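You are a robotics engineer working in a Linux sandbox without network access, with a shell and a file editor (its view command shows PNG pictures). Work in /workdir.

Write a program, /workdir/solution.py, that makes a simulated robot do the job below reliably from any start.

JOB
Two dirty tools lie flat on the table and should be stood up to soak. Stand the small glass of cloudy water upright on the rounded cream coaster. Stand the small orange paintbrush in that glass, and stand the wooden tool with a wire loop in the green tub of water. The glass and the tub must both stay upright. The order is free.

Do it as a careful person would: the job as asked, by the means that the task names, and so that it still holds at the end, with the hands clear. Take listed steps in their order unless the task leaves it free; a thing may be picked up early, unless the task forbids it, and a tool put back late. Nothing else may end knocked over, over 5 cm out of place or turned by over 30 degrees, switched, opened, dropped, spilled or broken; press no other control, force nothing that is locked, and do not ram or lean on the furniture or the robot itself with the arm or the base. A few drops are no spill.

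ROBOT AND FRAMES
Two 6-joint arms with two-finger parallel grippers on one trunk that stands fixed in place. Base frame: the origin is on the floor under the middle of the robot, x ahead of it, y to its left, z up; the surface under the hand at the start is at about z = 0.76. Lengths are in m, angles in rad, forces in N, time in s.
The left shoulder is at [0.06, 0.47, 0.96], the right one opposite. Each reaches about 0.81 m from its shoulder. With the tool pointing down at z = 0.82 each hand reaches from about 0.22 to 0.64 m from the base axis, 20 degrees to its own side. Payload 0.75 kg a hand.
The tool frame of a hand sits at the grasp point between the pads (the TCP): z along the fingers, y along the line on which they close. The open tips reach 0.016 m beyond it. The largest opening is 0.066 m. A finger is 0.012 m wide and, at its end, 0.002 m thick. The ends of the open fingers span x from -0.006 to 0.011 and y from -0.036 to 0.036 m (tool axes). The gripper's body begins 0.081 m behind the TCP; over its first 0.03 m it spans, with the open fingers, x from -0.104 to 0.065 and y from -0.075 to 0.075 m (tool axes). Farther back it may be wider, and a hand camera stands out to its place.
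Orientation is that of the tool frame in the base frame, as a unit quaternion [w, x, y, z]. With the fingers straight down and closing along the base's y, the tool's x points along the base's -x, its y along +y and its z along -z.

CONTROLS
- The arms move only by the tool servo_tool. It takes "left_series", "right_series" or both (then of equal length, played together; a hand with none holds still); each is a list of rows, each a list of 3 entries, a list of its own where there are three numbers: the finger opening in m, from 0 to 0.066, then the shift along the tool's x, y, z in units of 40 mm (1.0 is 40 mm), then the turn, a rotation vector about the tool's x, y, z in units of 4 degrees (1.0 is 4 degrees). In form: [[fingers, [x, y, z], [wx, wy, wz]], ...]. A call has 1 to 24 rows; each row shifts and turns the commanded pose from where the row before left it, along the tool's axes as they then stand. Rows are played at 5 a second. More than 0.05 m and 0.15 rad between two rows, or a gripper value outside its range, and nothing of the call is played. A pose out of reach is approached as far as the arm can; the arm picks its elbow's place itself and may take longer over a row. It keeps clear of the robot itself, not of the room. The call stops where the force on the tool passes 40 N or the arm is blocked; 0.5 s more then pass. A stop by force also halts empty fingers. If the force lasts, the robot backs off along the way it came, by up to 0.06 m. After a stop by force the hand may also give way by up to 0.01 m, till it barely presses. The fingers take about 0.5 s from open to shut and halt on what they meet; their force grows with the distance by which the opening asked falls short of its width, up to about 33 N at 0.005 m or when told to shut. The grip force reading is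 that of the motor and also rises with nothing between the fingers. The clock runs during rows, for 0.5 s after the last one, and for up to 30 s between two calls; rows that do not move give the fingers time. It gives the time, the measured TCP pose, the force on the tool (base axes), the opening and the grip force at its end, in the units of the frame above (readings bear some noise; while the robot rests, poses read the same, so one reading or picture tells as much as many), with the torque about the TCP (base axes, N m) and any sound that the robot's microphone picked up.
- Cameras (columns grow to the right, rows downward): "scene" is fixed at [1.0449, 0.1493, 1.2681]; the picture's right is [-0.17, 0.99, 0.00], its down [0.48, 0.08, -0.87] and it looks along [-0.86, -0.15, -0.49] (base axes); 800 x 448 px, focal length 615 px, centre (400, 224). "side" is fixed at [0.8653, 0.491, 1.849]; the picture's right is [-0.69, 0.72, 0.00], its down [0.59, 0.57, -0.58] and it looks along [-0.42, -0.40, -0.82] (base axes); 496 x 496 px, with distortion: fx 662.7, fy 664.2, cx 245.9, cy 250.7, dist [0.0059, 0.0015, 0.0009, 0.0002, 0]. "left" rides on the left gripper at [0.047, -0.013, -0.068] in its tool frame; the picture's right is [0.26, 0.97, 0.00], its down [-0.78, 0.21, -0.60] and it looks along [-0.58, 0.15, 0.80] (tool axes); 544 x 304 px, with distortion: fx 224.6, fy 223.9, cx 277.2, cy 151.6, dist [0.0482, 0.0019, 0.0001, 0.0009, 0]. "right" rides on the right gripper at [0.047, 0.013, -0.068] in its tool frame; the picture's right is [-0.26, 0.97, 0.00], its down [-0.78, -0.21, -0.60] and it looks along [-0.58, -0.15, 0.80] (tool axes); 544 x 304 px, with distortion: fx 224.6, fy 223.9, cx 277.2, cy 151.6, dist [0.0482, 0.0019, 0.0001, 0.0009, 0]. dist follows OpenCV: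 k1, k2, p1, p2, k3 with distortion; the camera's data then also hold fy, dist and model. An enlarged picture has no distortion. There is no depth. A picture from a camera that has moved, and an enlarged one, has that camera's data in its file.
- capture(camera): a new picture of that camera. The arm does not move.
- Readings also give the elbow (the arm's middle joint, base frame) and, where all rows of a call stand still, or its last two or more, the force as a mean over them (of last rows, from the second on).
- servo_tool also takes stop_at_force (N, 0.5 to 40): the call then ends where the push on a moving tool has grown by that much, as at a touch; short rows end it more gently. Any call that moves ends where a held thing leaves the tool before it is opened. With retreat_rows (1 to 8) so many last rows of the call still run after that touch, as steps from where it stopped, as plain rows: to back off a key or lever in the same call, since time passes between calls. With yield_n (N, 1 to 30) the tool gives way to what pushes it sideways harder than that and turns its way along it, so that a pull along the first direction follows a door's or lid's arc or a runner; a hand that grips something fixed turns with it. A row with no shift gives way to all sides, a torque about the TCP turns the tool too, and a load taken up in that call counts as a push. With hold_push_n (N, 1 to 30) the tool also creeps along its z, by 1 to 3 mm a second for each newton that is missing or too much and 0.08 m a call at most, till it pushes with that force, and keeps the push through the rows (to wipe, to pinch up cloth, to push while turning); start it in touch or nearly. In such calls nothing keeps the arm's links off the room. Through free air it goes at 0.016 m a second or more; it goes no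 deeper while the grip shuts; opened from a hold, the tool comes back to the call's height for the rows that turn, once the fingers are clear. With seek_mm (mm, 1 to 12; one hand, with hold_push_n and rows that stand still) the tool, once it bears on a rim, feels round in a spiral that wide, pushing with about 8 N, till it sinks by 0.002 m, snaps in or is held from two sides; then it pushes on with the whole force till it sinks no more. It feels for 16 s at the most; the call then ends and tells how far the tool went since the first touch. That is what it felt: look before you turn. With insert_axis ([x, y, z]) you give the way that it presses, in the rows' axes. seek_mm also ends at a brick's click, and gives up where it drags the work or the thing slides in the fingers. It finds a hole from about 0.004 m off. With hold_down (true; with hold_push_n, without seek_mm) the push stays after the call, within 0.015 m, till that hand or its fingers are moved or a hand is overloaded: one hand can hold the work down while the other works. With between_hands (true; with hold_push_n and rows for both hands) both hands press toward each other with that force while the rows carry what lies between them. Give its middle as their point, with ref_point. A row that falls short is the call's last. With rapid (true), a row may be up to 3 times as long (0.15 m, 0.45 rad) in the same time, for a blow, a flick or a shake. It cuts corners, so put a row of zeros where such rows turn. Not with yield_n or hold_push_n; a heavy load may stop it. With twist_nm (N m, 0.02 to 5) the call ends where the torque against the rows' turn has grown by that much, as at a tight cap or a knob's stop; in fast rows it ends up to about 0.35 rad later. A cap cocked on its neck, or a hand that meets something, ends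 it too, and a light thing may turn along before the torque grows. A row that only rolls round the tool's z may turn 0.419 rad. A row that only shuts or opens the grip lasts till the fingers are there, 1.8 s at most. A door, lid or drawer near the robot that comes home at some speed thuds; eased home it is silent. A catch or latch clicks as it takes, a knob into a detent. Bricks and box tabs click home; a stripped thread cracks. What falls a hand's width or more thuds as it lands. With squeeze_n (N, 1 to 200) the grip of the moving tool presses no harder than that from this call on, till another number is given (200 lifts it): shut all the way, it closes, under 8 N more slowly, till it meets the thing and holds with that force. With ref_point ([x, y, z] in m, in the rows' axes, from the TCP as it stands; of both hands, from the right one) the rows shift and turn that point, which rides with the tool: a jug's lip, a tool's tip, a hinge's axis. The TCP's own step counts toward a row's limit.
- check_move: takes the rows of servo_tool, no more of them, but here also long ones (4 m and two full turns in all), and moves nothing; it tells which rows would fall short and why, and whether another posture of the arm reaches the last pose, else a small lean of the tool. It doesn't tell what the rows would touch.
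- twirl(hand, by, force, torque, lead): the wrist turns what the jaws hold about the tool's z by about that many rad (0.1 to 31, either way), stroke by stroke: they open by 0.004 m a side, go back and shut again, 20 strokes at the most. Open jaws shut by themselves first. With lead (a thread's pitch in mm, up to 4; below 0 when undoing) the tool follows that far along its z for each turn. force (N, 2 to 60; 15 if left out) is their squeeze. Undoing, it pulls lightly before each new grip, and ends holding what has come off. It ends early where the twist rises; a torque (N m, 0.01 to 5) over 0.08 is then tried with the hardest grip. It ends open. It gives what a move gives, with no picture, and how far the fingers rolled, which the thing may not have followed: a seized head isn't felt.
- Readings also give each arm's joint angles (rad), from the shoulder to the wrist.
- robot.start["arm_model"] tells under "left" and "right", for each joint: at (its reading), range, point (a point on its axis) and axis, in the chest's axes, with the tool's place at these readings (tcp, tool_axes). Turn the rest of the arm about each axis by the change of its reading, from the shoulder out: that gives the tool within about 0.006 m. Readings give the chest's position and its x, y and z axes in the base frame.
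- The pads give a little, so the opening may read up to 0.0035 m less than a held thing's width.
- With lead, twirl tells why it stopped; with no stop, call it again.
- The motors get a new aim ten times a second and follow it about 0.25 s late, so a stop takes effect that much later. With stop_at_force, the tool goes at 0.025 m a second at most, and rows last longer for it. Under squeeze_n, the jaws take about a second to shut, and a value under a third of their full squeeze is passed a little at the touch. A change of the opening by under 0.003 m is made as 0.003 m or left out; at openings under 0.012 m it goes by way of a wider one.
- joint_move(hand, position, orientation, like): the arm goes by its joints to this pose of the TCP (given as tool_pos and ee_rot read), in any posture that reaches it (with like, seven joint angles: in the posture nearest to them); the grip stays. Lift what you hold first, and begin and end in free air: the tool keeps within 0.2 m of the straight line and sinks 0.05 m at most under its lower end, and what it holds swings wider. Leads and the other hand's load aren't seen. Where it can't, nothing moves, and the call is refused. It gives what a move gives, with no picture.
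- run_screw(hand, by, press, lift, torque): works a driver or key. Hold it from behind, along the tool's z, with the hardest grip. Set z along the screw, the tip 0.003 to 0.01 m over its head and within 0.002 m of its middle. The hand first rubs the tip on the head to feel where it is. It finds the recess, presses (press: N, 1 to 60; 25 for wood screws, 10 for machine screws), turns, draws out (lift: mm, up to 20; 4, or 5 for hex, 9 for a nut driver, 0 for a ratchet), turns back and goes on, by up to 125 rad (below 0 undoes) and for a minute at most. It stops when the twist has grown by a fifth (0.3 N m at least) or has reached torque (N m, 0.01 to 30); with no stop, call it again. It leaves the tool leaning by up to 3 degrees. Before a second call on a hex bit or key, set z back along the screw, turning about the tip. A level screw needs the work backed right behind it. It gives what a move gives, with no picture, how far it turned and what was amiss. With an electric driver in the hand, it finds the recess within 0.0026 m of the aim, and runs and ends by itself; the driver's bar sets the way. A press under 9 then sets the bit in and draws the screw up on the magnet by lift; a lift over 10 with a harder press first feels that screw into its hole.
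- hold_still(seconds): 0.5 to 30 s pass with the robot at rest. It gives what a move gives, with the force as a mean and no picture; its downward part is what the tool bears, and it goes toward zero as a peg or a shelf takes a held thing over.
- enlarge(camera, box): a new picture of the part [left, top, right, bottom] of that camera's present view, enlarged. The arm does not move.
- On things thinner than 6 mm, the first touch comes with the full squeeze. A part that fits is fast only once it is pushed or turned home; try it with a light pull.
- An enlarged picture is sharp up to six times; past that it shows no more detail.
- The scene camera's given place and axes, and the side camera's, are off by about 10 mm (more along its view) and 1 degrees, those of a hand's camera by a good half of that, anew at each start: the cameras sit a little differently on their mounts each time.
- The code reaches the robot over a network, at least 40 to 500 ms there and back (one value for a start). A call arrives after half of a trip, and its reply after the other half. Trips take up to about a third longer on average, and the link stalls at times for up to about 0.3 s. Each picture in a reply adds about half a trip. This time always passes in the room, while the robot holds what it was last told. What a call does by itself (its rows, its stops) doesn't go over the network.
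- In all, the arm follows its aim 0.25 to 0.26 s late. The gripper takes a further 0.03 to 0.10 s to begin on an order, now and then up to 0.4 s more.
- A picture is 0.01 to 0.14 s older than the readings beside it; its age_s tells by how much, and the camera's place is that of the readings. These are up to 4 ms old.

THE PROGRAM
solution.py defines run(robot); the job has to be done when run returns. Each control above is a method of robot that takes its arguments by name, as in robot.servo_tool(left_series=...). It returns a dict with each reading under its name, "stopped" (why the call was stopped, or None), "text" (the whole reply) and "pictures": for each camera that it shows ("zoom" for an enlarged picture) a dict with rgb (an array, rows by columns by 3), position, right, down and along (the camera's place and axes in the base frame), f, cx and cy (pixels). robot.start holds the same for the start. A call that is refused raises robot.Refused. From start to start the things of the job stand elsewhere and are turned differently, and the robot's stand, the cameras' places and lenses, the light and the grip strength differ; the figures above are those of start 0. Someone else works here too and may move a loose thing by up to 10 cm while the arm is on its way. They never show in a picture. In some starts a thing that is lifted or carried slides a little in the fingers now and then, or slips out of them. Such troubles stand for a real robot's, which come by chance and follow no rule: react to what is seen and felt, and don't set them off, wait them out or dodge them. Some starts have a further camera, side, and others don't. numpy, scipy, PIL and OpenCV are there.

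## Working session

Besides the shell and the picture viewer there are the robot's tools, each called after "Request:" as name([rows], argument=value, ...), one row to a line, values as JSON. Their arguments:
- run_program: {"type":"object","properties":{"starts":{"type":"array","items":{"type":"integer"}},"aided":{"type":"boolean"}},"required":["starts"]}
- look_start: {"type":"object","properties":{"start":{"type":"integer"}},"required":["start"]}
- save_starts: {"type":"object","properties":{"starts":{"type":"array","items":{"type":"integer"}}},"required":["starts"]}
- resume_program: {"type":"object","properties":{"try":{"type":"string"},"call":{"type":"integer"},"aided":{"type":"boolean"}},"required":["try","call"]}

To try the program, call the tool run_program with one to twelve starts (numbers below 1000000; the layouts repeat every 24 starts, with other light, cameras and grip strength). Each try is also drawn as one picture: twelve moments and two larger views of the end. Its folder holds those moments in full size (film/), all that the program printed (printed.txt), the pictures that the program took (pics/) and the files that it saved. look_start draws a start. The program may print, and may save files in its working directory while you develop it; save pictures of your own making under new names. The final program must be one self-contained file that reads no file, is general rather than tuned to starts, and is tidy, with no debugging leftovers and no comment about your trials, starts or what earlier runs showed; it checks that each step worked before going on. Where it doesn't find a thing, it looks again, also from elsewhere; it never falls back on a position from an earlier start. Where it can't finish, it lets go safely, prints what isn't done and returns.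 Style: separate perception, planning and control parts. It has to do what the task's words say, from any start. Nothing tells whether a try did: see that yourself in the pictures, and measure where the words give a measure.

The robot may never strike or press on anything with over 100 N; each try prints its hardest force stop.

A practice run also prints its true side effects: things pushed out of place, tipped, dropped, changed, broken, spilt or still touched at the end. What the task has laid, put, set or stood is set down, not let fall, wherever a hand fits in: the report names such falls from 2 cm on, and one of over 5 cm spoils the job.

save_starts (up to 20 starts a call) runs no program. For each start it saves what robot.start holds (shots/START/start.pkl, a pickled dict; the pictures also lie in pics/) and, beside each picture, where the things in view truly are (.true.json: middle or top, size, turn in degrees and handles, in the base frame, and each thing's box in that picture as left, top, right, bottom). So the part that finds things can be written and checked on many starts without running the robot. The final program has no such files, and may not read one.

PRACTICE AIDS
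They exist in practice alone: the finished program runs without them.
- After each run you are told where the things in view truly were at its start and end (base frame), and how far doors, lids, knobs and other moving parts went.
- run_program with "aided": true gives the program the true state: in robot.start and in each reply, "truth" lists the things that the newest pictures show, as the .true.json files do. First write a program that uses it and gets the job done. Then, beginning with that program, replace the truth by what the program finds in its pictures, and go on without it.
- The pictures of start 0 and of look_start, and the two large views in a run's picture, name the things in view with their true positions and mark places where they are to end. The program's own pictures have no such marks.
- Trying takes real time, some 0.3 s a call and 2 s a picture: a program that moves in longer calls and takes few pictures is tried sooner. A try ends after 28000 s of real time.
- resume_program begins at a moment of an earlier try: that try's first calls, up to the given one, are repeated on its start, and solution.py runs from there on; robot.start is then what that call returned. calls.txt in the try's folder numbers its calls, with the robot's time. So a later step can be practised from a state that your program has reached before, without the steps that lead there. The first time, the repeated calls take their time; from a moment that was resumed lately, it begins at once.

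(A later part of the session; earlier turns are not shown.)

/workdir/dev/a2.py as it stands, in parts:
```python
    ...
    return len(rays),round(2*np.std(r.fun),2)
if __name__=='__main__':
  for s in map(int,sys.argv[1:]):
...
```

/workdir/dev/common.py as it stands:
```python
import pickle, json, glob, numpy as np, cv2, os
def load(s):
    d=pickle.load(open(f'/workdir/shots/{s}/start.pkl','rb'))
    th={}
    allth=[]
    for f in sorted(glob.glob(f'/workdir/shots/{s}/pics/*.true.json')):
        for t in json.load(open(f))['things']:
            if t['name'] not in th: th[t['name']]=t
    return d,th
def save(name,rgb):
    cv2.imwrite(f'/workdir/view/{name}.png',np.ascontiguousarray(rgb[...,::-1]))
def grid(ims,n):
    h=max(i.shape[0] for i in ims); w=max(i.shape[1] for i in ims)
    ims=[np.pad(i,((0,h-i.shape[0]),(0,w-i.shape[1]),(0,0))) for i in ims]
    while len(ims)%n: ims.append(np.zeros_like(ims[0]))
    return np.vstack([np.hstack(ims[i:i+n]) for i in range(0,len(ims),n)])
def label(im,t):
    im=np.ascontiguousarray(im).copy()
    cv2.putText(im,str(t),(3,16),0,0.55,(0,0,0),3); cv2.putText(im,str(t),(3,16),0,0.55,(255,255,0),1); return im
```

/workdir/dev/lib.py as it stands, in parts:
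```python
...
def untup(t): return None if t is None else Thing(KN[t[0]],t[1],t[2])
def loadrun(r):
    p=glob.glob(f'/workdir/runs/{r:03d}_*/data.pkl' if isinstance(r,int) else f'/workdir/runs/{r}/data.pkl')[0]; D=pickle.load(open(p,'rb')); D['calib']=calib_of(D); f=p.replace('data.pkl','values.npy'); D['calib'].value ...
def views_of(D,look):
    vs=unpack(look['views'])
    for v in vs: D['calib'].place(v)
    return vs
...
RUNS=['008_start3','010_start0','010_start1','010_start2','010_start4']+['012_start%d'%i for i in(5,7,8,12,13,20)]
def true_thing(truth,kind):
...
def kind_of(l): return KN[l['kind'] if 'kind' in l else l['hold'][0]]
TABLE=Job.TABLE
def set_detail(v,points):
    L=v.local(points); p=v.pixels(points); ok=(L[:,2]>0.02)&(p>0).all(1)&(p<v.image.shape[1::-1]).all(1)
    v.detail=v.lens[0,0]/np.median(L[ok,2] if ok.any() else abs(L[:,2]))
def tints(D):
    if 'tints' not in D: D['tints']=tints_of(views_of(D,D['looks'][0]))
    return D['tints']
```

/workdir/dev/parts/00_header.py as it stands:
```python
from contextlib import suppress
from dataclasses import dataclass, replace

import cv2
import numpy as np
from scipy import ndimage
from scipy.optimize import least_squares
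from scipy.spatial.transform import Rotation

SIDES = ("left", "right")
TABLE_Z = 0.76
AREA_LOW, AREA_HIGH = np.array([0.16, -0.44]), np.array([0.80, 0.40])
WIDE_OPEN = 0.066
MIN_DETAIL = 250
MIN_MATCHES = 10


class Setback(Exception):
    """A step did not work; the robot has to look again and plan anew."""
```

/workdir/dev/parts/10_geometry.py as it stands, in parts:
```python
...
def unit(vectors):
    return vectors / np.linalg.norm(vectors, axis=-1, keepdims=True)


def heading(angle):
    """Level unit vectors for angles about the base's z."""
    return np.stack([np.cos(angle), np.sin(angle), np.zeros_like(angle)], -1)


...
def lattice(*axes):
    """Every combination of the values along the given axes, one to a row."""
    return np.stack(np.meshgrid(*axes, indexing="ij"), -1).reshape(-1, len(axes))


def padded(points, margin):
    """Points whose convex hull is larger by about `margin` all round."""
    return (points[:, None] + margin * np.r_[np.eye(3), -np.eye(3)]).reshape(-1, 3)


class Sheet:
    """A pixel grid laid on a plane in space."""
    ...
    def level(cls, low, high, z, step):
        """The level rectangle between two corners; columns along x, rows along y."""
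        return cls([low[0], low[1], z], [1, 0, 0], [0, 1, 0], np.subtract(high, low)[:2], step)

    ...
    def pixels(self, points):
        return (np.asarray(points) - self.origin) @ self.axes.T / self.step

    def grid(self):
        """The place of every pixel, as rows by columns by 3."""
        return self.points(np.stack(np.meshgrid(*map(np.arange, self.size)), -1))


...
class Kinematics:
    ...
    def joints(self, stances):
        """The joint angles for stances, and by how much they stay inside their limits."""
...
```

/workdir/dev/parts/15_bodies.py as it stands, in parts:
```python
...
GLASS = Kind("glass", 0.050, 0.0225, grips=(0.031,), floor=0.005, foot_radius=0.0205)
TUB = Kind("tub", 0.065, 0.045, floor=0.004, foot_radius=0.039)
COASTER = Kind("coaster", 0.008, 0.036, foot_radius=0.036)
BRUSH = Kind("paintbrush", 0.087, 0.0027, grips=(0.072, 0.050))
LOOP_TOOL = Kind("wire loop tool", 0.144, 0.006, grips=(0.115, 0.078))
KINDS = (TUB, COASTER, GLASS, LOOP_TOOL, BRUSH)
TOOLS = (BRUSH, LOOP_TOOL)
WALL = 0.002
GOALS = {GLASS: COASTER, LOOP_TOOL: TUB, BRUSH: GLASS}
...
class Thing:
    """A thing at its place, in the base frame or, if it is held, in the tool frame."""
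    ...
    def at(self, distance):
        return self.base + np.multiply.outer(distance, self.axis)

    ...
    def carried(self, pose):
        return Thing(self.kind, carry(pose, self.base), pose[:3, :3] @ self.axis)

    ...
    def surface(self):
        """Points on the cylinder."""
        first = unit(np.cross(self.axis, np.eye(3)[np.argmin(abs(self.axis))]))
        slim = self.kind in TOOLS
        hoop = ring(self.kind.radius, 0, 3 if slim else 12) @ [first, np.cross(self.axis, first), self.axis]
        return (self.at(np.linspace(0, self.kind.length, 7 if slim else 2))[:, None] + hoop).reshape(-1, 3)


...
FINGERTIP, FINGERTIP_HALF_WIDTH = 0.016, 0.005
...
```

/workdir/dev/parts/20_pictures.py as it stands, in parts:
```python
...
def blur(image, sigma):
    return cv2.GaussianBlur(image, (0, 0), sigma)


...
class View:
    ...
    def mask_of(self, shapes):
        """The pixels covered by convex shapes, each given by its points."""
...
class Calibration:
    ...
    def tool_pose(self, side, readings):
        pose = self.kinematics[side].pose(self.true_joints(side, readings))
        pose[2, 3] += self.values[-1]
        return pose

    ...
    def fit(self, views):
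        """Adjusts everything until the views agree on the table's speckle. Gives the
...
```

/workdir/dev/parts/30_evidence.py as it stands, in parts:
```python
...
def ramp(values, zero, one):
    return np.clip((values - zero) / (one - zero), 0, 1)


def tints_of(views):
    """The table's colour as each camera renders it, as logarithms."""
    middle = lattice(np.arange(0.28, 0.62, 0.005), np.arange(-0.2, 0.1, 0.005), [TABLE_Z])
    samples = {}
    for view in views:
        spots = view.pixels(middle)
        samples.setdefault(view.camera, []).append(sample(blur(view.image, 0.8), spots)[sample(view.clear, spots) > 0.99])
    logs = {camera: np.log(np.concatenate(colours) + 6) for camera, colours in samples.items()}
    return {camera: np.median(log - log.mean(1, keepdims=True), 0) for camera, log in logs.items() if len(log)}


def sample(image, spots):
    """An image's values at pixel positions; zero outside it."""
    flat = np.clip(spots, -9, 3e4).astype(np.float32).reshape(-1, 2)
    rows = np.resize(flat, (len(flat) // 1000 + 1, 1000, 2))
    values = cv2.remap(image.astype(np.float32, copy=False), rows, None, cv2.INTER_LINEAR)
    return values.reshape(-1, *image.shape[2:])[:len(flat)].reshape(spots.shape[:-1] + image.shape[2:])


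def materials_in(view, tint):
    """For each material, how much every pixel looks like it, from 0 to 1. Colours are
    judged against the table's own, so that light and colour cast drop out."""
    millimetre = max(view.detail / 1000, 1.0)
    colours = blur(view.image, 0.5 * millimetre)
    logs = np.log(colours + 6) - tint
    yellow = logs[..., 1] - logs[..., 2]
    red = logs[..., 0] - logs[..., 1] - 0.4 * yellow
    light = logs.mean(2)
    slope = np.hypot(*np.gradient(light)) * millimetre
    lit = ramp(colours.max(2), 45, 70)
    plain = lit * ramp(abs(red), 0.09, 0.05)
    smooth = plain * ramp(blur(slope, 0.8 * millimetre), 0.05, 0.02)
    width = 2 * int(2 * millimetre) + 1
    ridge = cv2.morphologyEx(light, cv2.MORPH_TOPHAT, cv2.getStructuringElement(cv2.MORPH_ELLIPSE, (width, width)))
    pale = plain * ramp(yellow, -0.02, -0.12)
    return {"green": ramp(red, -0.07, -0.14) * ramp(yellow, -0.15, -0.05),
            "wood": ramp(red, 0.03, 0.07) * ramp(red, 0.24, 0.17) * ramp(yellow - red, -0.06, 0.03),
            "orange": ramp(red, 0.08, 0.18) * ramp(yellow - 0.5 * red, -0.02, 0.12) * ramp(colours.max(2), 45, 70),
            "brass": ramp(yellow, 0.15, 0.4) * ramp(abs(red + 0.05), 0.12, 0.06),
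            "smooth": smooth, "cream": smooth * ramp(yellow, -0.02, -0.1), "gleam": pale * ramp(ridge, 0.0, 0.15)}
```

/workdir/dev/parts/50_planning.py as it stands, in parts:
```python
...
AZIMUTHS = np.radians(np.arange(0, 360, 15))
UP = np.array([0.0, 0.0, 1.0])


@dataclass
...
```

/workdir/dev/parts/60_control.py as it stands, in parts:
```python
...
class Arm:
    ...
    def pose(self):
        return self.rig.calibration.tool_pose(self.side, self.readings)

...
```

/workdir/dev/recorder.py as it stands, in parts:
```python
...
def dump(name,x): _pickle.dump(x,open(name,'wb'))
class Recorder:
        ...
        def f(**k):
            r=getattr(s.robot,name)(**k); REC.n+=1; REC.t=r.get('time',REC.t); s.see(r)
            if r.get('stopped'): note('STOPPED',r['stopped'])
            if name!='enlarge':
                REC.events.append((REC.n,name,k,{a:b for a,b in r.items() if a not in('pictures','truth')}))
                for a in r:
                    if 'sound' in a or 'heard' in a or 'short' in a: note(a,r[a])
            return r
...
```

View /workdir/view/b4.png

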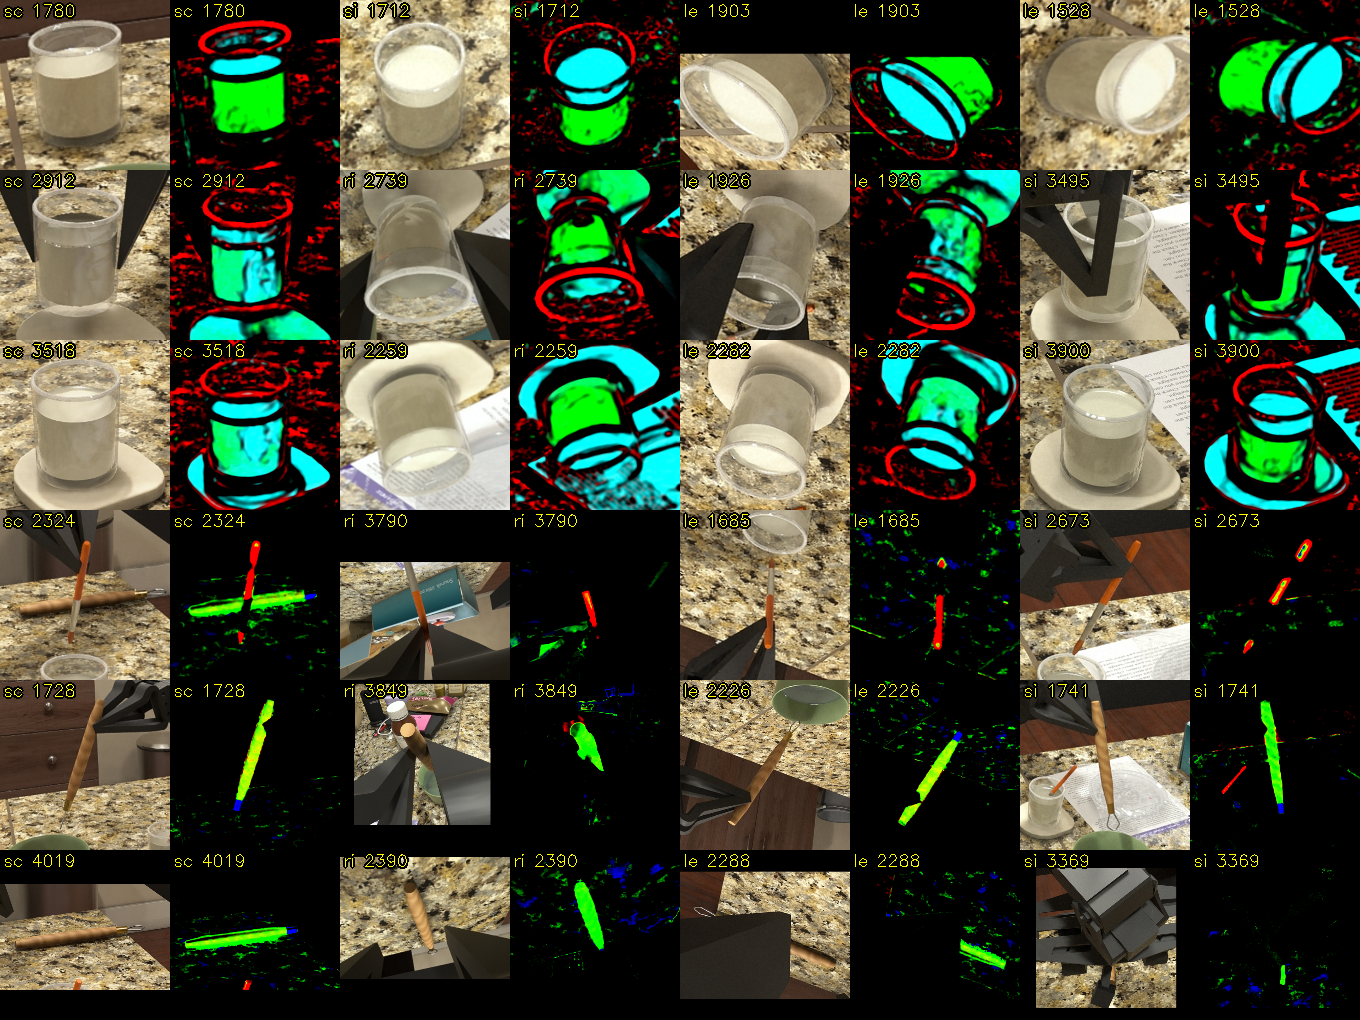

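```bash
cd /workdir/dev; python3 - <<'E'
s=open('parts/30_evidence.py').read()
a=s.index('def sample(image'); b=s.index('def materials_in')
s=s[:a]+'''def sample(image, spots):
    """An image's values at pixel positions; zero outside it."""
    flat = np.clip(spots, -9, 3e4).astype(np.float32).reshape(-1, 2)
    rows = np.resize(flat, (len(flat) // 200 + 1, 200, 2))
    values = cv2.remap(image.view(np.uint8) if image.dtype == bool else image, rows, None, cv2.INTER_LINEAR)
    return values.reshape(-1, *image.shape[2:])[:len(flat)].reshape(spots.shape[:-1] + image.shape[2:])


'''+s[b:]
s=s.replace("[sample(view.clear, spots) > 0.99]","[sample(view.clear, spots) > 0]").replace("from 0 to 1. Colours","from 0 to 255. Colours")
a=s.index('    return {"green"')
s=s[:a]+'''    materials = {"green": ramp(red, -0.07, -0.14) * ramp(yellow, -0.15, -0.05),
                 "wood": ramp(red, 0.03, 0.07) * ramp(red, 0.24, 0.17) * ramp(yellow - red, -0.06, 0.03),
                 "orange": ramp(red, 0.1, 0.2) * ramp(yellow - 0.5 * red, -0.02, 0.12) * lit,
                 "brass": ramp(yellow, 0.15, 0.4) * ramp(abs(red + 0.05), 0.12, 0.06),
                 "steel": pale, "gleam": pale * ramp(ridge, 0.0, 0.15),
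                 "smooth": smooth, "cream": smooth * ramp(yellow, 0.0, -0.08)}
    return {name: (255 * likeness * view.filled).astype(np.uint8) for name, likeness in materials.items()}
'''
open('parts/30_evidence.py','w').write(s)
E
cat > parts/32_finding.py <<'E'
# =============================================================================
# Perception: finding the things
# =============================================================================
# A thing's looks are marks (material, weight, points): the material should show at the
# points or, if the weight is negative, should not. The points are in millimetres along
# the thing's axis, to its side and toward the camera.

def arcs(radii, heights, first=0, last=345):
    """Points round the axis; angle 0 faces the camera."""
    radius, height, angle = lattice(radii, heights, np.radians(np.arange(first, last + 1, 15))).T
    return np.c_[height, radius * np.sin(angle), radius * np.cos(angle)]


def stripes(alongs, sides=(0,)):
    return lattice(alongs, sides, [0])


@dataclass(frozen=True)
class Looks:
    heart: float    # where along the axis the first mark's material is centred
    marks: list


LOOKS = {
    TUB: Looks(0.050, [("green", 0.6, arcs([43], [60])), ("green", 0.4, arcs([38.5], [6, 30], -90, 90)),
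                       ("green", -0.6, arcs([48], [67], 90, 270)), ("green", -0.4, stripes([10, 25, 40, 55], [-49, 49]))]),
    COASTER: Looks(0.008, [("cream", 0.7, arcs([27, 31], [8])), ("cream", 0.3, arcs([10, 20], [8])),
                           ("smooth", -1.0, arcs([38, 43], [8]))]),
    GLASS: Looks(0.028, [("smooth", 0.25, arcs([17], [9, 19, 28], -60, 60)), ("smooth", 0.25, arcs([15], [35])),
                         ("smooth", -0.25, stripes([8, 14, 20, 26, 32], [-20.5, 20.5])),
                         ("smooth", -0.25, arcs([20], [35], 90, 270)),
                         ("gleam", 0.6, arcs([21.5], [49.5])), ("gleam", -0.6, arcs([18, 25], [49.5]))]),
    LOOP_TOOL: Looks(0.088, [("wood", 0.7, stripes(range(48, 133, 12), [-3.5, 0, 3.5])), ("wood", 0.15, stripes([35, 38, 139, 142])),
                             ("wood", -0.7, stripes(range(48, 133, 12), [-8, 8])), ("wood", -0.15, stripes([26, 29, 146, 149])),
                             ("brass", 0.15, stripes([23, 26, 29]))]),
    BRUSH: Looks(0.064, [("orange", 0.55, stripes(range(48, 81, 8), [-1.2, 1.2])), ("orange", 0.15, stripes([43, 45, 83, 85])),
                         ("orange", -0.7, stripes(range(48, 81, 8), [-5, 5])), ("orange", -0.15, stripes([36, 39, 89, 92])),
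                         ("orange", 0.15, stripes([4, 7, 10])), ("steel", 0.15, stripes(range(16, 39, 4))),
                         ("steel", -0.15, stripes(range(16, 39, 8), [-5, 5]))]),
}


class Finder:
    """Fits one kind of thing to a set of views."""

    def __init__(self, kind, views, covers=()):
        """`covers` are things that may hide this one."""
        self.kind, self.looks, self.views = kind, LOOKS[kind], views
        self.points = np.concatenate([points for _, _, points in self.looks.marks]) / 1000
        self.cuts = np.cumsum([len(points) for _, _, points in self.looks.marks])[:-1]
        self.open = [~view.mask_of(padded(cover.surface(), 0.001) for cover in covers) for view in views]
        self.maps = [{name: view.materials[name] * uncovered for name, _, _ in self.looks.marks}
                     for view, uncovered in zip(views, self.open)]
        self.random = np.random.default_rng(0)

    def _spots(self, view, bases, axes):
        """The pixels of each mark's points, for each of several poses."""
        sides = unit(np.cross(axes, view.pose[:3, 3] - bases) + 1e-9)
        frames = np.stack([axes, sides, np.cross(sides, axes)], 1)
        return np.split(view.pixels(bases[:, None] + self.points @ frames), self.cuts, 1)

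    def scores(self, bases, axes):
        """How well poses fit; a perfect fit counts 1 in every view."""
        total = np.zeros(len(bases))
        for view, maps in zip(self.views, self.maps):
            for (name, weight, _), spots in zip(self.looks.marks, self._spots(view, bases, axes)):
                total += weight / 255 * sample(maps[name], spots).mean(1)
        return total

    def certainty(self, thing):
        """The share of what the views could show of the thing that they do show."""
        possible = 0.3
        for view, uncovered in zip(self.views, self.open):
            for (_, weight, _), spots in zip(self.looks.marks, self._spots(view, thing.base[None], thing.axis[None])):
                possible += max(weight, 0) * sample(view.clear & uncovered, spots).mean()
        return self.scores(thing.base[None], thing.axis[None])[0] / possible

    def best_of(self, bases, axes):
        best = np.argmax(self.scores(bases, axes))
        return Thing(self.kind, bases[best], axes[best])

    def refined(self, thing, side, shifts, turns, pivot=None):
        """The best pose near that of `thing`. It may be off by about `shifts` along its
        axis, along `side` and across both, and swung by about `turns` toward the last two."""
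        across = unit(np.cross(thing.axis, side))
        frame = np.array([thing.axis, np.cross(across, thing.axis), across])
        pivot = self.looks.heart if pivot is None else pivot

        def poses(amounts):
            axes = unit(thing.axis + (amounts[:, 3:] * turns) @ frame[1:])
            return thing.at(pivot) + (amounts[:, :3] * shifts) @ frame - pivot * axes, axes

        middle, spread = np.zeros(5), np.full(5, 1.3)
        for count in (900, 400, 300, 200, 200, 200, 200):
            amounts = middle + spread * self.random.normal(size=(count, 5))
            amounts[0] = middle
            merits = self.scores(*poses(amounts)) - 0.004 * (amounts ** 2).sum(1)
            elite = amounts[np.argsort(-merits)[:10]]
            middle, spread = elite.mean(0), 0.4 * spread + 0.8 * elite.std(0)
        bases, axes = poses(middle[None])
        return Thing(self.kind, bases[0], axes[0])

    def likely_hearts(self, low, high, height, count):
        """The places between two corners where the thing's main material shows most."""
        sheet = Sheet.level(low, high, TABLE_Z + height, 0.002)
        cells, name = sheet.grid(), self.looks.marks[0][0]
        seen = sum(sample(maps[name], view.pixels(cells)).astype(np.float32) for view, maps in zip(self.views, self.maps))
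        size = 0.6 * self.kind.radius / sheet.step
        blobs = blur(seen, size) - blur(seen, 3 * size)
        peaks = (blobs > 0) & (blobs == ndimage.maximum_filter(blobs, 15))
        return cells[peaks][np.argsort(-blobs[peaks])[:count]]

    def upright(self, heart, level):
        """The best fit of a vessel near `heart` that stands at the height `level`."""
        steps = np.linspace(-0.6, 0.6, 11) * self.kind.radius
        bases = lattice(heart[0] + steps, heart[1] + steps, [level])
        thing = self.best_of(bases, np.tile(UP, (len(bases), 1)))
        return self.refined(thing, [1, 0, 0], (0, 0.003, 0.003), (0, 0))

    def lying(self, heart):
        """The best fits, one each way round, of a tool whose handle lies through `heart`."""
        handle = self.kind.length - self.looks.heart
        angles, slides = lattice(np.radians(np.arange(0, 180, 6)), np.linspace(-handle, handle, 9)).T
        axes = heading(angles)
        thing = self.best_of(heart + (slides - self.looks.heart)[:, None] * axes, axes)
        fits = []
        for _ in range(2):
            fits.append(self.refined(thing, np.cross(UP, thing.axis), (0.008, 0.002, 0), (0.06, 0)))
            thing = Thing(self.kind, fits[0].at(2 * self.looks.heart), -fits[0].axis)
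        return fits

    def standing_in(self, vessel):
        """The best fit of a tool that leans on the rim of a vessel."""
        azimuths, leans = lattice(np.radians(np.arange(0, 360, 6)), np.radians(np.arange(6, 61, 6))).T
        axes = heading(azimuths) * np.sin(leans)[:, None] + UP * np.cos(leans)[:, None]
        on_rim = vessel.at(vessel.kind.length) + heading(azimuths) * (vessel.kind.radius - WALL - self.kind.radius / np.cos(leans))[:, None]
        inside = (vessel.kind.length - vessel.kind.floor) / np.cos(leans)
        thing = self.best_of(on_rim - np.minimum(inside, 1.7 * vessel.kind.radius / np.sin(leans))[:, None] * axes, axes)
        return self.refined(thing, np.cross(UP, thing.axis), (0.005, 0.003, 0.003), (0.1, 0.1))


def find(kind, views, things, near=None):
    """Where the views show a thing, close to the thing `near` or anywhere; or None."""
    finder = Finder(kind, views, [thing for thing in things.values() if GOALS.get(thing.kind) is kind])
    heart = near and near.at(LOOKS[kind].heart)[:2]
    corners = (heart - 0.04, heart + 0.04) if near else (AREA_LOW, AREA_HIGH)
    fits = []
    for heart in finder.likely_hearts(*corners, kind.radius if kind in TOOLS else LOOKS[kind].heart, 2 if near else 6):
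        if kind in TOOLS:
            fits += finder.lying(heart)
        else:
            fits.append(finder.upright(heart, TABLE_Z))
    if kind is GLASS and COASTER in things:
        fits.append(finder.upright(things[COASTER].base, TABLE_Z + COASTER.length))
    if kind in TOOLS:
        fits += [finder.standing_in(things[vessel]) for vessel in (GLASS, TUB) if vessel in things]
    if DEBUG is not None: DEBUG[:] = [(finder.certainty(f), finder.scores(f.base[None], f.axis[None])[0], f) for f in fits]
    fits = [fit for fit in fits if finder.certainty(fit) > 0.25]
    return finder.best_of(np.array([fit.base for fit in fits]), np.array([fit.axis for fit in fits])) if fits else None


def find_in_hand(hold, pose, views):
    """How a held thing sits in the hand at `pose`, having perhaps slid or swung in the jaws; or None."""
    finder, pivot = Finder(hold.kind, views), (FINGERTIP / 2 * UP - hold.base) @ hold.axis
    shifts, turns = ((0.004, 0.003, 0.003), (0.02, 0.06)) if hold.kind is GLASS else ((0.008, 0.003, 0.003), (0.05, 0.15))
    thing = finder.refined(hold.carried(pose), pose[:3, 1], shifts, turns, pivot)
    if DEBUG is not None: DEBUG[:] = [(finder.certainty(thing), finder.scores(thing.base[None], thing.axis[None])[0], thing)]
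    return thing.carried(np.linalg.inv(pose)) if finder.certainty(thing) > 0.25 else None
DEBUG=None
E
python3 - <<'E'
s=open('/workdir/dev/parts/50_planning.py').read(); s=s.replace("UP = np.array([0.0, 0.0, 1.0])\n",""); open('/workdir/dev/parts/50_planning.py','w').write(s)
s=open('/workdir/dev/parts/00_header.py').read(); s=s.replace("TABLE_Z = 0.76\n","UP = np.array([0.0, 0.0, 1.0])\nTABLE_Z = 0.76\n"); open('/workdir/dev/parts/00_header.py','w').write(s)
E
cat > d1.py <<'E'
# evaluate detectors on recorded looks: d1.py runs... ; writes lines to det_<run>.txt
from lib import *
import lib,sys,time
lib.DEBUG=DBG=[]
def prep(D,l,points):
    vs=views_of(D,l)
    for v in vs: set_detail(v,points); v.materials=materials_in(v,tints(D)[v.camera])
    return vs
def evaluate(r,only=None):
    D=loadrun(r); out=[]; key=None
    for i,l in enumerate(D['looks']):
        if l['what'] not in('find','hand') or not l['views']: continue
        k=kind_of(l)
        if only and not only(i,l,k): continue
        T={q:true_thing(l['truth'],q) for q in KINDS}; t=T[k]; near=untup(l.get('near'))
        if key!=l['n']: vs=prep(D,l,t.surface() if near or l['what']=='hand' else TABLE); key=l['n']
        t0=time.time()
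        if l['what']=='hand': h=untup(l['hold']); h=find_in_hand(h,l['tool'],vs); f=h and h.carried(l['tool']); tag='hand'
        else:
            things={q:T[q] for q in KINDS if q is not k and (i>4 or KINDS.index(q)<KINDS.index(k))}; f=find(k,vs,things,near); tag='near' if near else 'wide'
        best=max(DBG,key=lambda x:x[1],default=None)
        others=[c for c,s,x in DBG if np.linalg.norm(x.middle-t.middle)>0.03 and x.axis@t.axis>-0.9]; flip=[s for c,s,x in DBG if x.axis@t.axis<-0.9 and np.linalg.norm(x.at(LOOKS[k].heart)-t.at(LOOKS[k].heart))<0.02]
        state='up' if k in TOOLS and t.axis[2]>0.3 else 'hi' if t.base[2]>0.766 and k not in TOOLS else ''
        out.append(dict(run=r,i=i,tag=tag,kind=k.name[:5],state=state,nv=len(vs),found=f is not None,cert=best and best[0],score=best and best[1],err=best and (best[2].middle-t.middle)*1e3,tip=best and (best[2].base-t.base)*1e3,ang=best and np.degrees(np.arccos(np.clip(best[2].axis@t.axis,-1,1))),false=max(others,default=0),flip=best and max(flip,default=0)/best[1],dt=time.time()-t0,moved=near and np.linalg.norm(near.middle-t.middle)*1e3))
    return out
if __name__=='__main__':
    from multiprocessing import Pool
    cv2.setNumThreads(1)
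    with Pool(2) as p: R=sum(p.map(evaluate,sys.argv[1:] or RUNS,1),[])
    pickle.dump(R,open('det.pkl','wb'))
E
cat > d2.py <<'E'
import pickle,numpy as np,sys
R=pickle.load(open('det.pkl','rb')); G={}
for r in R:
    if r['cert'] is None: print('nofit',r['run'],r['i'],r['tag'],r['kind']); continue
    G.setdefault((r['kind'],r['tag'],r['state']),[]).append(r)
for k in sorted(G):
    g=G[k]; e=np.array([np.linalg.norm(r['err']) for r in g]); c=np.array([r['cert'] for r in g])
    print('%-18s n=%2d cert min %.2f med %.2f false %.2f flip %.2f| err med %.1f max %.1f ang med %.1f max %.0f bias'%(' '.join(k),len(g),c.min(),np.median(c),max(r['false'] for r in g),max(r['flip'] for r in g),np.median(e),e.max(),np.median([r['ang'] for r in g]),max(r['ang'] for r in g)),np.median([r['err'] for r in g],0).round(1),'%.1fs'%np.mean([r['dt'] for r in g]))
lim=float(sys.argv[1]) if sys.argv[1:] else 8
for r in R:
    if r['cert'] is not None and (np.linalg.norm(r['err'])>lim or r['cert']<0.3 or r['ang']>10): print(r['run'],r['i'],r['tag'],r['kind'],r['state'],'nv',r['nv'],'cert %.2f'%r['cert'],r['err'].round(0),'ang %.0f'%r['ang'],'moved %.0f'%(r['moved'] or 0))
E
export OMP_NUM_THREADS=1 OPENBLAS_NUM_THREADS=1; time python3 d1.py 012_start8 012_start13 && python3 d2.py
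```

```text
coast near         n= 6 cert min 0.12 med 0.39 false 0.12 flip 0.00| err med 13.7 max 30.7 ang med 0.0 max 0 bias [0.1 1.  0. ] 0.1s
coast wide         n= 2 cert min 0.93 med 0.93 false 0.39 flip 0.00| err med 2.3 max 3.7 ang med 0.0 max 0 bias [1.4 0.8 0. ] 1.3s
glass hand hi      n= 4 cert min 0.91 med 1.04 false 0.00 flip 0.00| err med 2.5 max 4.7 ang med 1.0 max 2 bias [ 1.9 -1.2  0.4] 0.1s
glass near         n= 2 cert min 0.60 med 0.64 false 0.00 flip 0.00| err med 2.5 max 4.3 ang med 0.0 max 0 bias [ 1.4 -1.8  0. ] 0.1s
glass near hi      n= 9 cert min 0.39 med 0.48 false 0.12 flip 0.00| err med 4.7 max 5.4 ang med 0.0 max 0 bias [ 3.6 -2.5  0. ] 0.2s
glass wide         n= 2 cert min 0.59 med 0.59 false 0.20 flip 0.00| err med 2.4 max 4.5 ang med 0.0 max 0 bias [ 1.8 -1.6  0. ] 1.7s
paint hand         n= 2 cert min 1.16 med 1.32 false 0.00 flip 0.00| err med 3.3 max 6.0 ang med 0.9 max 1 bias [ 1.6 -2.5 -0.3] 0.0s
paint hand up      n= 2 cert min 0.95 med 1.06 false 0.00 flip 0.00| err med 3.7 max 5.0 ang med 0.9 max 1 bias [ 2.4 -1.2 -1.6] 0.0s
paint near         n= 3 cert min 0.70 med 0.71 false 0.13 flip 0.85| err med 4.2 max 4.9 ang med 0.8 max 1 bias [ 2.1 -3.   0. ] 0.2s
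paint near up      n= 4 cert min 0.42 med 0.52 false 0.19 flip 0.00| err med 2.9 max 5.1 ang med 2.3 max 3 bias [ 2.4 -0.6  1.4] 0.2s
paint wide         n= 3 cert min 0.63 med 0.69 false 0.33 flip 0.85| err med 4.2 max 4.3 ang med 0.5 max 1 bias [ 1.5 -2.4  0. ] 1.2s
tub near           n= 7 cert min 0.84 med 0.86 false 0.00 flip 0.00| err med 0.6 max 5.0 ang med 0.0 max 0 bias [ 0.6 -0.2  0. ] 0.1s
tub wide           n= 2 cert min 0.96 med 0.96 false 0.17 flip 0.00| err med 3.3 max 5.5 ang med 0.0 max 0 bias [ 2.  -2.5  0. ] 0.9s
wire  hand         n= 9 cert min 1.10 med 1.27 false 0.00 flip 0.00| err med 3.4 max 5.9 ang med 0.9 max 3 bias [ 0.9  2.1 -0.7] 0.0s
wire  hand up      n= 2 cert min 1.28 med 1.34 false 0.00 flip 0.00| err med 4.2 max 5.3 ang med 1.9 max 2 bias [ 2.7 -1.1  1.9] 0.0s
wire  near         n= 4 cert min 0.69 med 0.79 false 0.19 flip 0.92| err med 1.8 max 3.5 ang med 1.0 max 2 bias [1.8 0.1 0. ] 0.2s
wire  near up      n= 4 cert min 0.60 med 0.62 false 0.23 flip 0.00| err med 5.6 max 9.9 ang med 1.3 max 1 bias [ 0.2 -2.   4.8] 0.3s
wire  wide         n= 2 cert min 0.86 med 0.87 false 0.17 flip 0.91| err med 2.6 max 3.8 ang med 1.0 max 1 bias [ 2.6 -0.2  0. ] 1.6s
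012_start8 8 near coast  nv 4 cert 0.22 [23.  8.  0.] ang 0 moved 0
012_start8 10 near coast  nv 4 cert 0.12 [-30.  -6.   0.] ang 0 moved 0
012_start8 28 near wire  up nv 4 cert 0.60 [-1. -4.  7.] ang 1 moved 28
012_start8 30 near coast  nv 8 cert 0.16 [26.  2.  0.] ang 0 moved 0
012_start8 32 near wire  up nv 8 cert 0.61 [-2. -5.  8.] ang 1 moved 0
real	0m19.155s
user	0m34.734s
sys	0m0.474s
```

```bash
cd /workdir/dev; export OMP_NUM_THREADS=1 OPENBLAS_NUM_THREADS=1; python3 - <<'E'
s=open('parts/32_finding.py').read()
s=s.replace('''    if kind is GLASS and COASTER in things:
''','''    if near and kind not in TOOLS:
        fits.append(finder.upright(near.base, TABLE_Z))
    if kind is GLASS and COASTER in things:
''')
open('parts/32_finding.py','w').write(s)
E
python3 d1.py && python3 d2.py 9 | cut -c1-140 | head -70
```

```text
coast near         n=31 cert min 0.45 med 0.58 false 0.16 flip 0.00| err med 3.4 max 6.9 ang med 0.0 max 0 bias [0.1 0.1 0. ] 0.2s
coast wide         n=11 cert min 0.76 med 0.92 false 0.49 flip 0.00| err med 3.5 max 6.6 ang med 0.0 max 0 bias [-0.4 -0.3  0. ] 1.4s
glass hand hi      n=17 cert min 0.76 med 0.94 false 0.00 flip 0.00| err med 3.8 max 7.7 ang med 1.2 max 3 bias [-0.4  1.   0.7] 0.1s
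glass near         n=11 cert min 0.47 med 0.60 false 0.34 flip 0.00| err med 4.1 max 6.3 ang med 0.0 max 0 bias [-0.2  0.9  0. ] 0.2s
glass near hi      n=49 cert min 0.27 med 0.49 false 0.19 flip 0.00| err med 2.8 max 8.0 ang med 0.0 max 0 bias [-0.1  0.6  0. ] 0.2s
glass wide         n=11 cert min 0.50 med 0.59 false 0.20 flip 0.00| err med 3.7 max 6.3 ang med 0.0 max 0 bias [0.3 0.8 0. ] 1.7s
paint hand         n=10 cert min 0.66 med 1.06 false 0.00 flip 0.00| err med 5.2 max 6.4 ang med 1.5 max 9 bias [ 3.9  0.1 -0.3] 0.0s
paint hand up      n=15 cert min 0.72 med 0.91 false 0.00 flip 0.00| err med 3.0 max 7.0 ang med 1.0 max 6 bias [-0.9  0.3 -0.9] 0.0s
paint near         n=16 cert min 0.52 med 0.72 false 0.16 flip 0.85| err med 4.8 max 6.8 ang med 0.7 max 2 bias [2.2 0.8 0. ] 0.2s
paint near up      n=20 cert min 0.33 med 0.45 false 0.34 flip 0.00| err med 2.7 max 7.4 ang med 2.5 max 4 bias [0.8 0.7 0.4] 0.2s
paint wide         n=12 cert min 0.63 med 0.72 false 0.33 flip 0.85| err med 4.1 max 6.6 ang med 0.7 max 2 bias [ 0.8 -0.1  0. ] 1.5s
tub near           n=56 cert min 0.80 med 0.88 false 0.40 flip 0.00| err med 3.7 max 8.6 ang med 0.0 max 0 bias [-1.6  1.   0. ] 0.2s
tub wide           n=11 cert min 0.91 med 0.97 false 0.17 flip 0.00| err med 4.3 max 7.5 ang med 0.0 max 0 bias [-0.2 -0.   0. ] 0.9s
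wire  hand         n=14 cert min 0.91 med 1.24 false 0.00 flip 0.00| err med 3.4 max 6.4 ang med 1.5 max 3 bias [ 0.7  1.8 -0.6] 0.0s
wire  hand up      n=14 cert min 0.51 med 1.21 false 0.00 flip 0.00| err med 5.6 max 14.9 ang med 1.8 max 38 bias [-0.8  2.1  1.5] 0.0s
wire  near         n=59 cert min 0.12 med 0.85 false 0.67 flip 0.92| err med 4.8 max 77.8 ang med 0.7 max 90 bias [-1.1  0.2  0. ] 0.2s
wire  near up      n=18 cert min 0.52 med 0.62 false 0.36 flip 0.00| err med 7.4 max 12.2 ang med 1.5 max 6 bias [0.1 0.2 4.7] 0.3s
wire  wide         n=14 cert min 0.48 med 0.90 false 0.19 flip 0.94| err med 4.9 max 9.8 ang med 1.0 max 2 bias [ 1.2 -0.2  0. ] 1.4s
wire  wide up      n= 1 cert min 0.58 med 0.58 false 0.26 flip 0.00| err med 4.5 max 4.5 ang med 1.9 max 2 bias [-0.2  2.7  3.6] 0.4s
008_start3 35 near wire  up nv 8 cert 0.65 [ 7. -4.  6.] ang 2 moved 0
010_start1 25 hand wire  up nv 4 cert 1.22 [-6.  8. -2.] ang 1 moved 0
010_start4 21 near wire   nv 4 cert 0.76 [-9. -3.  0.] ang 1 moved 0
010_start4 24 hand wire  up nv 4 cert 0.51 [-6.  7. 12.] ang 38 moved 0
010_start4 26 near wire   nv 8 cert 0.12 [-73.  28.   0.] ang 90 moved 69
010_start4 27 wide wire   nv 4 cert 0.48 [-9.  3.  0.] ang 0 moved 0
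012_start5 26 near wire  up nv 4 cert 0.60 [10. -1.  6.] ang 2 moved 15
012_start5 43 near wire  up nv 8 cert 0.55 [10. -1.  6.] ang 2 moved 0
012_start8 32 near wire  up nv 8 cert 0.61 [-2. -5.  8.] ang 1 moved 0
012_start12 17 near glass hi nv 4 cert 0.28 [-7.  4.  0.] ang 0 moved 0
012_start12 30 near glass hi nv 8 cert 0.27 [-7.  4.  0.] ang 0 moved 0
012_start12 31 near wire  up nv 8 cert 0.52 [-8.  6.  1.] ang 6 moved 0
```

```bash
cd /workdir/dev; export OMP_NUM_THREADS=1 OPENBLAS_NUM_THREADS=1; cat > d3.py <<'E'
from d1 import *
def job(r):
    D=loadrun(r); ys=[]; prof={}; per={}
    for i,l in enumerate(D['looks']):
        if l['what'] not in('find','hand') or not l['views']: continue
        k=kind_of(l); T={q:true_thing(l['truth'],q) for q in KINDS}; t=T[k]
        if l['what']=='hand':
            vs=prep(D,l,t.surface()); h=untup(l['hold']); f=find_in_hand(h,l['tool'],vs)
            if f: g=0.031 if k is GLASS else (0.008*UP-f.base)@f.axis; ys.append('%s%s%.0f'%(k.name[0],'l' if np.linalg.norm(D['calib'].tool_pose('left',vs[0].joints['left'])-l['tool'])<1e-2 else 'r',f.at(g)[1]*1e3))
        elif k is GLASS:
            vs=prep(D,l,t.surface() if l['near'] else TABLE); f=find(k,vs,{q:T[q] for q in KINDS if q is not k},untup(l['near']))
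            if not f: continue
            F=Finder(k,vs); key='hi' if f.base[2]>0.765 else 'lo'
            def mean(name,P):
                F.points=P/1000; F.cuts=[]; a=b=0
                for v in vs:
                    s=F._spots(v,f.base[None],f.axis[None])[0]; c=sample(v.clear,s)>0; a+=(sample(v.materials[name],s)/255)[c].sum(); b+=c.sum()
                return a/max(b,1)
            for n,x in dict(rim_r=[mean('gleam',arcs([q],[49.5])) for q in np.arange(17,26,1)],rim_z=[mean('gleam',arcs([21.5],[q])) for q in np.arange(46,54,1)],
              top_r=[mean('smooth',arcs([q],[35],105,255)) for q in np.arange(10,27,2)],topn_r=[mean('smooth',arcs([q],[35],-60,60)) for q in np.arange(10,27,2)],
              side=[mean('smooth',stripes([10,16,22,28],[-q,q])) for q in np.arange(10,27,2)],front=[mean('smooth',arcs([19.5],[q],-45,45)) for q in np.arange(-2,40,4)]).items(): prof.setdefault((n,key),[]).append(x)
    return r,ys,prof
from multiprocessing import Pool
cv2.setNumThreads(1)
with Pool(2) as p: R=p.map(job,RUNS,1)
P={}
for r,ys,prof in R:
    print(r,' '.join(ys))
    for k,x in prof.items(): P.setdefault(k,[]).extend(x)
for k in sorted(P): print(k,np.mean(P[k],0).round(2))
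E
python3 d3.py
```

```text
008_start3 gr-1 wr1 pr-0
010_start0 gr-1 pr-1 pr-1 pr-2
010_start1 gr-1 pr-0 wl-1 wl0 wl1
010_start2 gr1 wr1 wr-1 pr0 pr-1
010_start4 gr1 pr1 pr0 wr-1 wr6
012_start5 gl-1 gl1 wr1 wr-1 pr-0 pr0 pr-1 pr-1
012_start7 gr-1 gr-1 pr-1 pr0 wr-1 wr1
012_start8 gr-0 gr1 pr-1 pr1 wr-1 wr-1
012_start12 gr-1 gr-0 pl-0 pl1 wl0 wl-0 wl-0
012_start13 gr0 gr1 pr0 pr-1 wr1 wr-0 wr-2 wr-1 wr-1 wr-1 wr-0 wl-1 wl0
012_start20 gl0 gl-1 wl-0 wl0 pr-0 pr0 pr-1 pr-0
('front', 'hi') [0.24 0.12 0.17 0.69 0.62 0.69 0.7  0.8  0.84 0.54 0.2 ]
('front', 'lo') [0.01 0.03 0.04 0.54 0.69 0.76 0.78 0.81 0.75 0.22 0.29]
('rim_r', 'hi') [0.08 0.11 0.19 0.42 0.6  0.56 0.3  0.12 0.08]
('rim_r', 'lo') [0.08 0.09 0.14 0.37 0.66 0.63 0.26 0.08 0.06]
('rim_z', 'hi') [0.19 0.28 0.44 0.57 0.62 0.47 0.3  0.22]
('rim_z', 'lo') [0.25 0.34 0.51 0.66 0.7  0.56 0.35 0.25]
('side', 'hi') [0.63 0.59 0.52 0.38 0.12 0.03 0.14 0.36 0.32]
('side', 'lo') [0.64 0.62 0.58 0.46 0.26 0.08 0.02 0.03 0.03]
('top_r', 'hi') [0.59 0.59 0.59 0.52 0.36 0.16 0.09 0.07 0.07]
('top_r', 'lo') [0.74 0.74 0.75 0.72 0.54 0.16 0.09 0.11 0.1 ]
('topn_r', 'hi') [0.65 0.62 0.46 0.22 0.15 0.33 0.57 0.55 0.52]
('topn_r', 'lo') [0.69 0.66 0.6  0.41 0.13 0.1  0.53 0.52 0.46]
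```

```bash
cd /workdir/dev; export OMP_NUM_THREADS=1 OPENBLAS_NUM_THREADS=1; python3 - <<'E'
s=open('parts/32_finding.py').read()
s=s.replace('''[("smooth", 0.25, arcs([17], [9, 19, 28], -60, 60)), ("smooth", 0.25, arcs([15], [35])),
                         ("smooth", -0.25, stripes([8, 14, 20, 26, 32], [-20.5, 20.5])),
                         ("smooth", -0.25, arcs([20], [35], 90, 270)),
                         ("gleam", 0.6, arcs([21.5], [49.5])), ("gleam", -0.6, arcs([18, 25], [49.5]))]),''','''[("smooth", 0.35, arcs([19.5], [11, 20, 29], -45, 45)), ("smooth", 0.15, arcs([15], [35], 90, 270)),
                         ("smooth", -0.35, stripes([8, 14, 20, 26, 32], [-21, 21])),
                         ("smooth", -0.15, arcs([21.5], [35], 90, 270)),
                         ("gleam", 0.5, arcs([21.4], [49.7])), ("gleam", -0.5, arcs([18, 25], [49.7]))]),''')
a=s.index('    def certainty'); b=s.index('    def best_of')
s=s[:a]+'''    def shares(self, thing):
        shown, possible = {}, {}
        for view, maps, uncovered in zip(self.views, self.maps, self.open):
            for (name, weight, _), spots in zip(self.looks.marks, self._spots(view, thing.base[None], thing.axis[None])):
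                shown[name] = shown.get(name, 0) + weight / 255 * sample(maps[name], spots).mean()
                possible[name] = possible.get(name, 0) + max(weight, 0) * sample(view.clear & uncovered, spots).mean()
        return {n: (shown[n], possible[n]) for n in shown}

'''+s[a:]
s=s.replace("f.axis[None])[0], f) for f in fits]","f.axis[None])[0], f) for f in fits]; SHARES[:] = [finder.shares(f) for f in fits]").replace("DEBUG=None","DEBUG=None; SHARES=[]")
open('parts/32_finding.py','w').write(s)
E
cat > d4.py <<'E'
# positives and hard negatives, with and without the side camera
from d1 import *
def job(r):
    D=loadrun(r); out=[]; done=set()
    for i,l in enumerate(D['looks']):
        if l['what']!='find' or not l['views'] or l['n'] in done: continue
        done.add(l['n']); k0=kind_of(l); T={q:true_thing(l['truth'],q) for q in KINDS}; wide=not l['near']
        if r=='012_start7' and i>25 or r=='010_start4' and i>20 or r=='010_start0' and i>16: continue
        allv=prep(D,l,TABLE if wide else T[k0].surface())
        for vs in ([v for v in allv if v.camera!='side'],):
          if not vs: continue
          for k in KINDS:
            t=T[k]; things={q:T[q] for q in KINDS if q is not k}
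            near=None if wide else t if k is k0 else Thing(k,T[k0].middle*[1,1,0]+[0,0,TABLE_Z]-LOOKS[k].heart*t.axis*[1,1,0],t.axis)
            find(k,vs,things,near)
            if not DBG: continue
            H=LOOKS[k].heart; far=[j for j,(c,s,x) in enumerate(DBG) if np.linalg.norm(x.at(H)-t.at(H))>0.015+k.length*0.5+k.radius]
            if k is k0 or wide:
                good=[j for j,(c,s,x) in enumerate(DBG) if np.linalg.norm(x.middle-t.middle)<0.016]
                if good: j=max(good,key=lambda j:DBG[j][1]); out.append((k.name,wide,True,DBG[j][0],DBG[j][1],lib.SHARES[j],r,i,DBG[j][2].base))
            if far: j=max(far,key=lambda j:DBG[j][0]); out.append((k.name,wide,False,DBG[j][0],DBG[j][1],lib.SHARES[j],r,i,DBG[j][2].base))
    return out
from multiprocessing import Pool
cv2.setNumThreads(1)
with Pool(2) as p: R=sum(p.map(job,RUNS,1),[])
pickle.dump(R,open('neg.pkl','wb'))
for k in KINDS:
  for wide in (False,True):
    for pos in (True,False):
        g=sorted([x for x in R if x[:3]==(k.name,wide,pos)],key=lambda x:x[3] if pos else -x[3])
        print(k.name[:5],'wide' if wide else 'near','+' if pos else '-',len(g),' | '.join('%.2f s%.1f %s:%d '%(x[3],x[4],x[6][9:],x[7])+','.join('%.2f'%(a/(b+1e-6)) for a,b in x[5].values() if b>0) for x in g[:3]),g[0][8].round(2) if not pos else '')
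E
time python3 d4.py
```

```text
tub near + 33 0.79 s1.3 3:18 0.96 | 0.80 s2.2 12:26 0.90 | 0.80 s1.6 12:24 0.94 
tub near - 87 0.15 s0.3 5:5 0.18 | 0.13 s0.3 5:27 0.15 | 0.10 s0.3 20:5 0.11 [ 0.37 -0.03  0.76]
tub wide + 14 0.85 s2.6 2:20 0.94 | 0.90 s2.8 5:15 0.99 | 0.90 s2.8 5:19 0.99 
tub wide - 14 0.18 s0.4 13:0 0.20 | 0.16 s0.0 5:19  | 0.15 s0.4 4:0 0.17 [0.83 0.19 0.76]
coast near + 22 0.38 s0.5 5:10 0.62 | 0.41 s0.9 4:8 0.55 | 0.42 s0.7 5:8 0.65 
coast near - 76 0.22 s0.5 8:25 0.60 | 0.18 s0.4 13:33 0.30 | 0.18 s0.4 5:10 0.32 [0.55 0.03 0.76]
coast wide + 12 0.64 s1.1 2:20 0.84 | 0.74 s5.7 20:0 0.88 | 0.82 s7.6 12:0 0.95 
coast wide - 14 1.02 s0.3 5:15  | 0.97 s0.3 5:19  | 0.53 s2.5 5:0 1.08 [0.32 0.4  0.76]
glass near + 37 0.34 s0.7 4:19 0.54,0.25 | 0.39 s1.1 12:17 0.56,0.31 | 0.42 s1.0 4:15 0.53,0.44 
glass near - 77 0.40 s0.4 2:5 0.59 | 0.36 s0.7 20:5 0.58,0.07 | 0.32 s0.2 1:5 0.85,0.00 [0.37 0.1  0.77]
glass wide + 14 0.48 s1.4 2:20 0.75,0.28 | 0.54 s1.3 5:19 0.84,0.38 | 0.56 s5.6 20:0 0.63,0.52 
glass wide - 14 0.28 s0.5 2:20 0.64,0.12 | 0.26 s1.3 1:0 0.51,0.04 | 0.25 s1.4 13:0 0.53,-0.01 [0.35 0.22 0.76]
wire  near + 14 0.75 s2.5 13:30 0.81,0.90 | 0.76 s1.9 8:22 0.88,0.75 | 0.78 s2.3 12:19 0.90,0.57 
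wire  near - 119 0.53 s0.5 20:15 1.06,0.00 | 0.47 s0.4 3:32 0.73 | 0.46 s0.7 0:8 0.69,0.00 [0.23 0.07 0.76]
wire  wide + 14 0.52 s1.7 2:20 0.67,0.00 | 0.69 s5.9 4:0 0.74,0.56 | 0.83 s7.7 2:0 0.91,0.58 
wire  wide - 14 0.32 s1.1 2:20 0.39,0.15 | 0.21 s1.5 4:0 0.25,0.00 | 0.19 s0.4 5:19 0.20,0.32 [ 0.35 -0.2   0.77]
paint near + 14 0.46 s1.4 4:12 0.47,0.77 | 0.60 s1.9 20:19 0.62,0.91 | 0.61 s2.0 3:23 0.63,0.91 
paint near - 120 0.33 s0.5 3:27 0.47,-0.10 | 0.32 s0.2 4:8 0.00 | 0.27 s0.2 7:8 0.00,1.20 [0.29 0.23 0.76]
paint wide + 14 0.62 s7.5 20:0 0.61,0.78 | 0.63 s6.1 13:0 0.63,0.78 | 0.67 s2.2 5:19 0.74,0.77 
paint wide - 14 0.37 s3.4 7:0 0.31,0.79 | 0.37 s4.0 1:0 0.28,0.94 | 0.37 s4.1 0:0 0.30,0.81 [ 0.42 -0.17  0.76]
real	1m44.318s
user	3m24.554s
sys	0m0.732s
```

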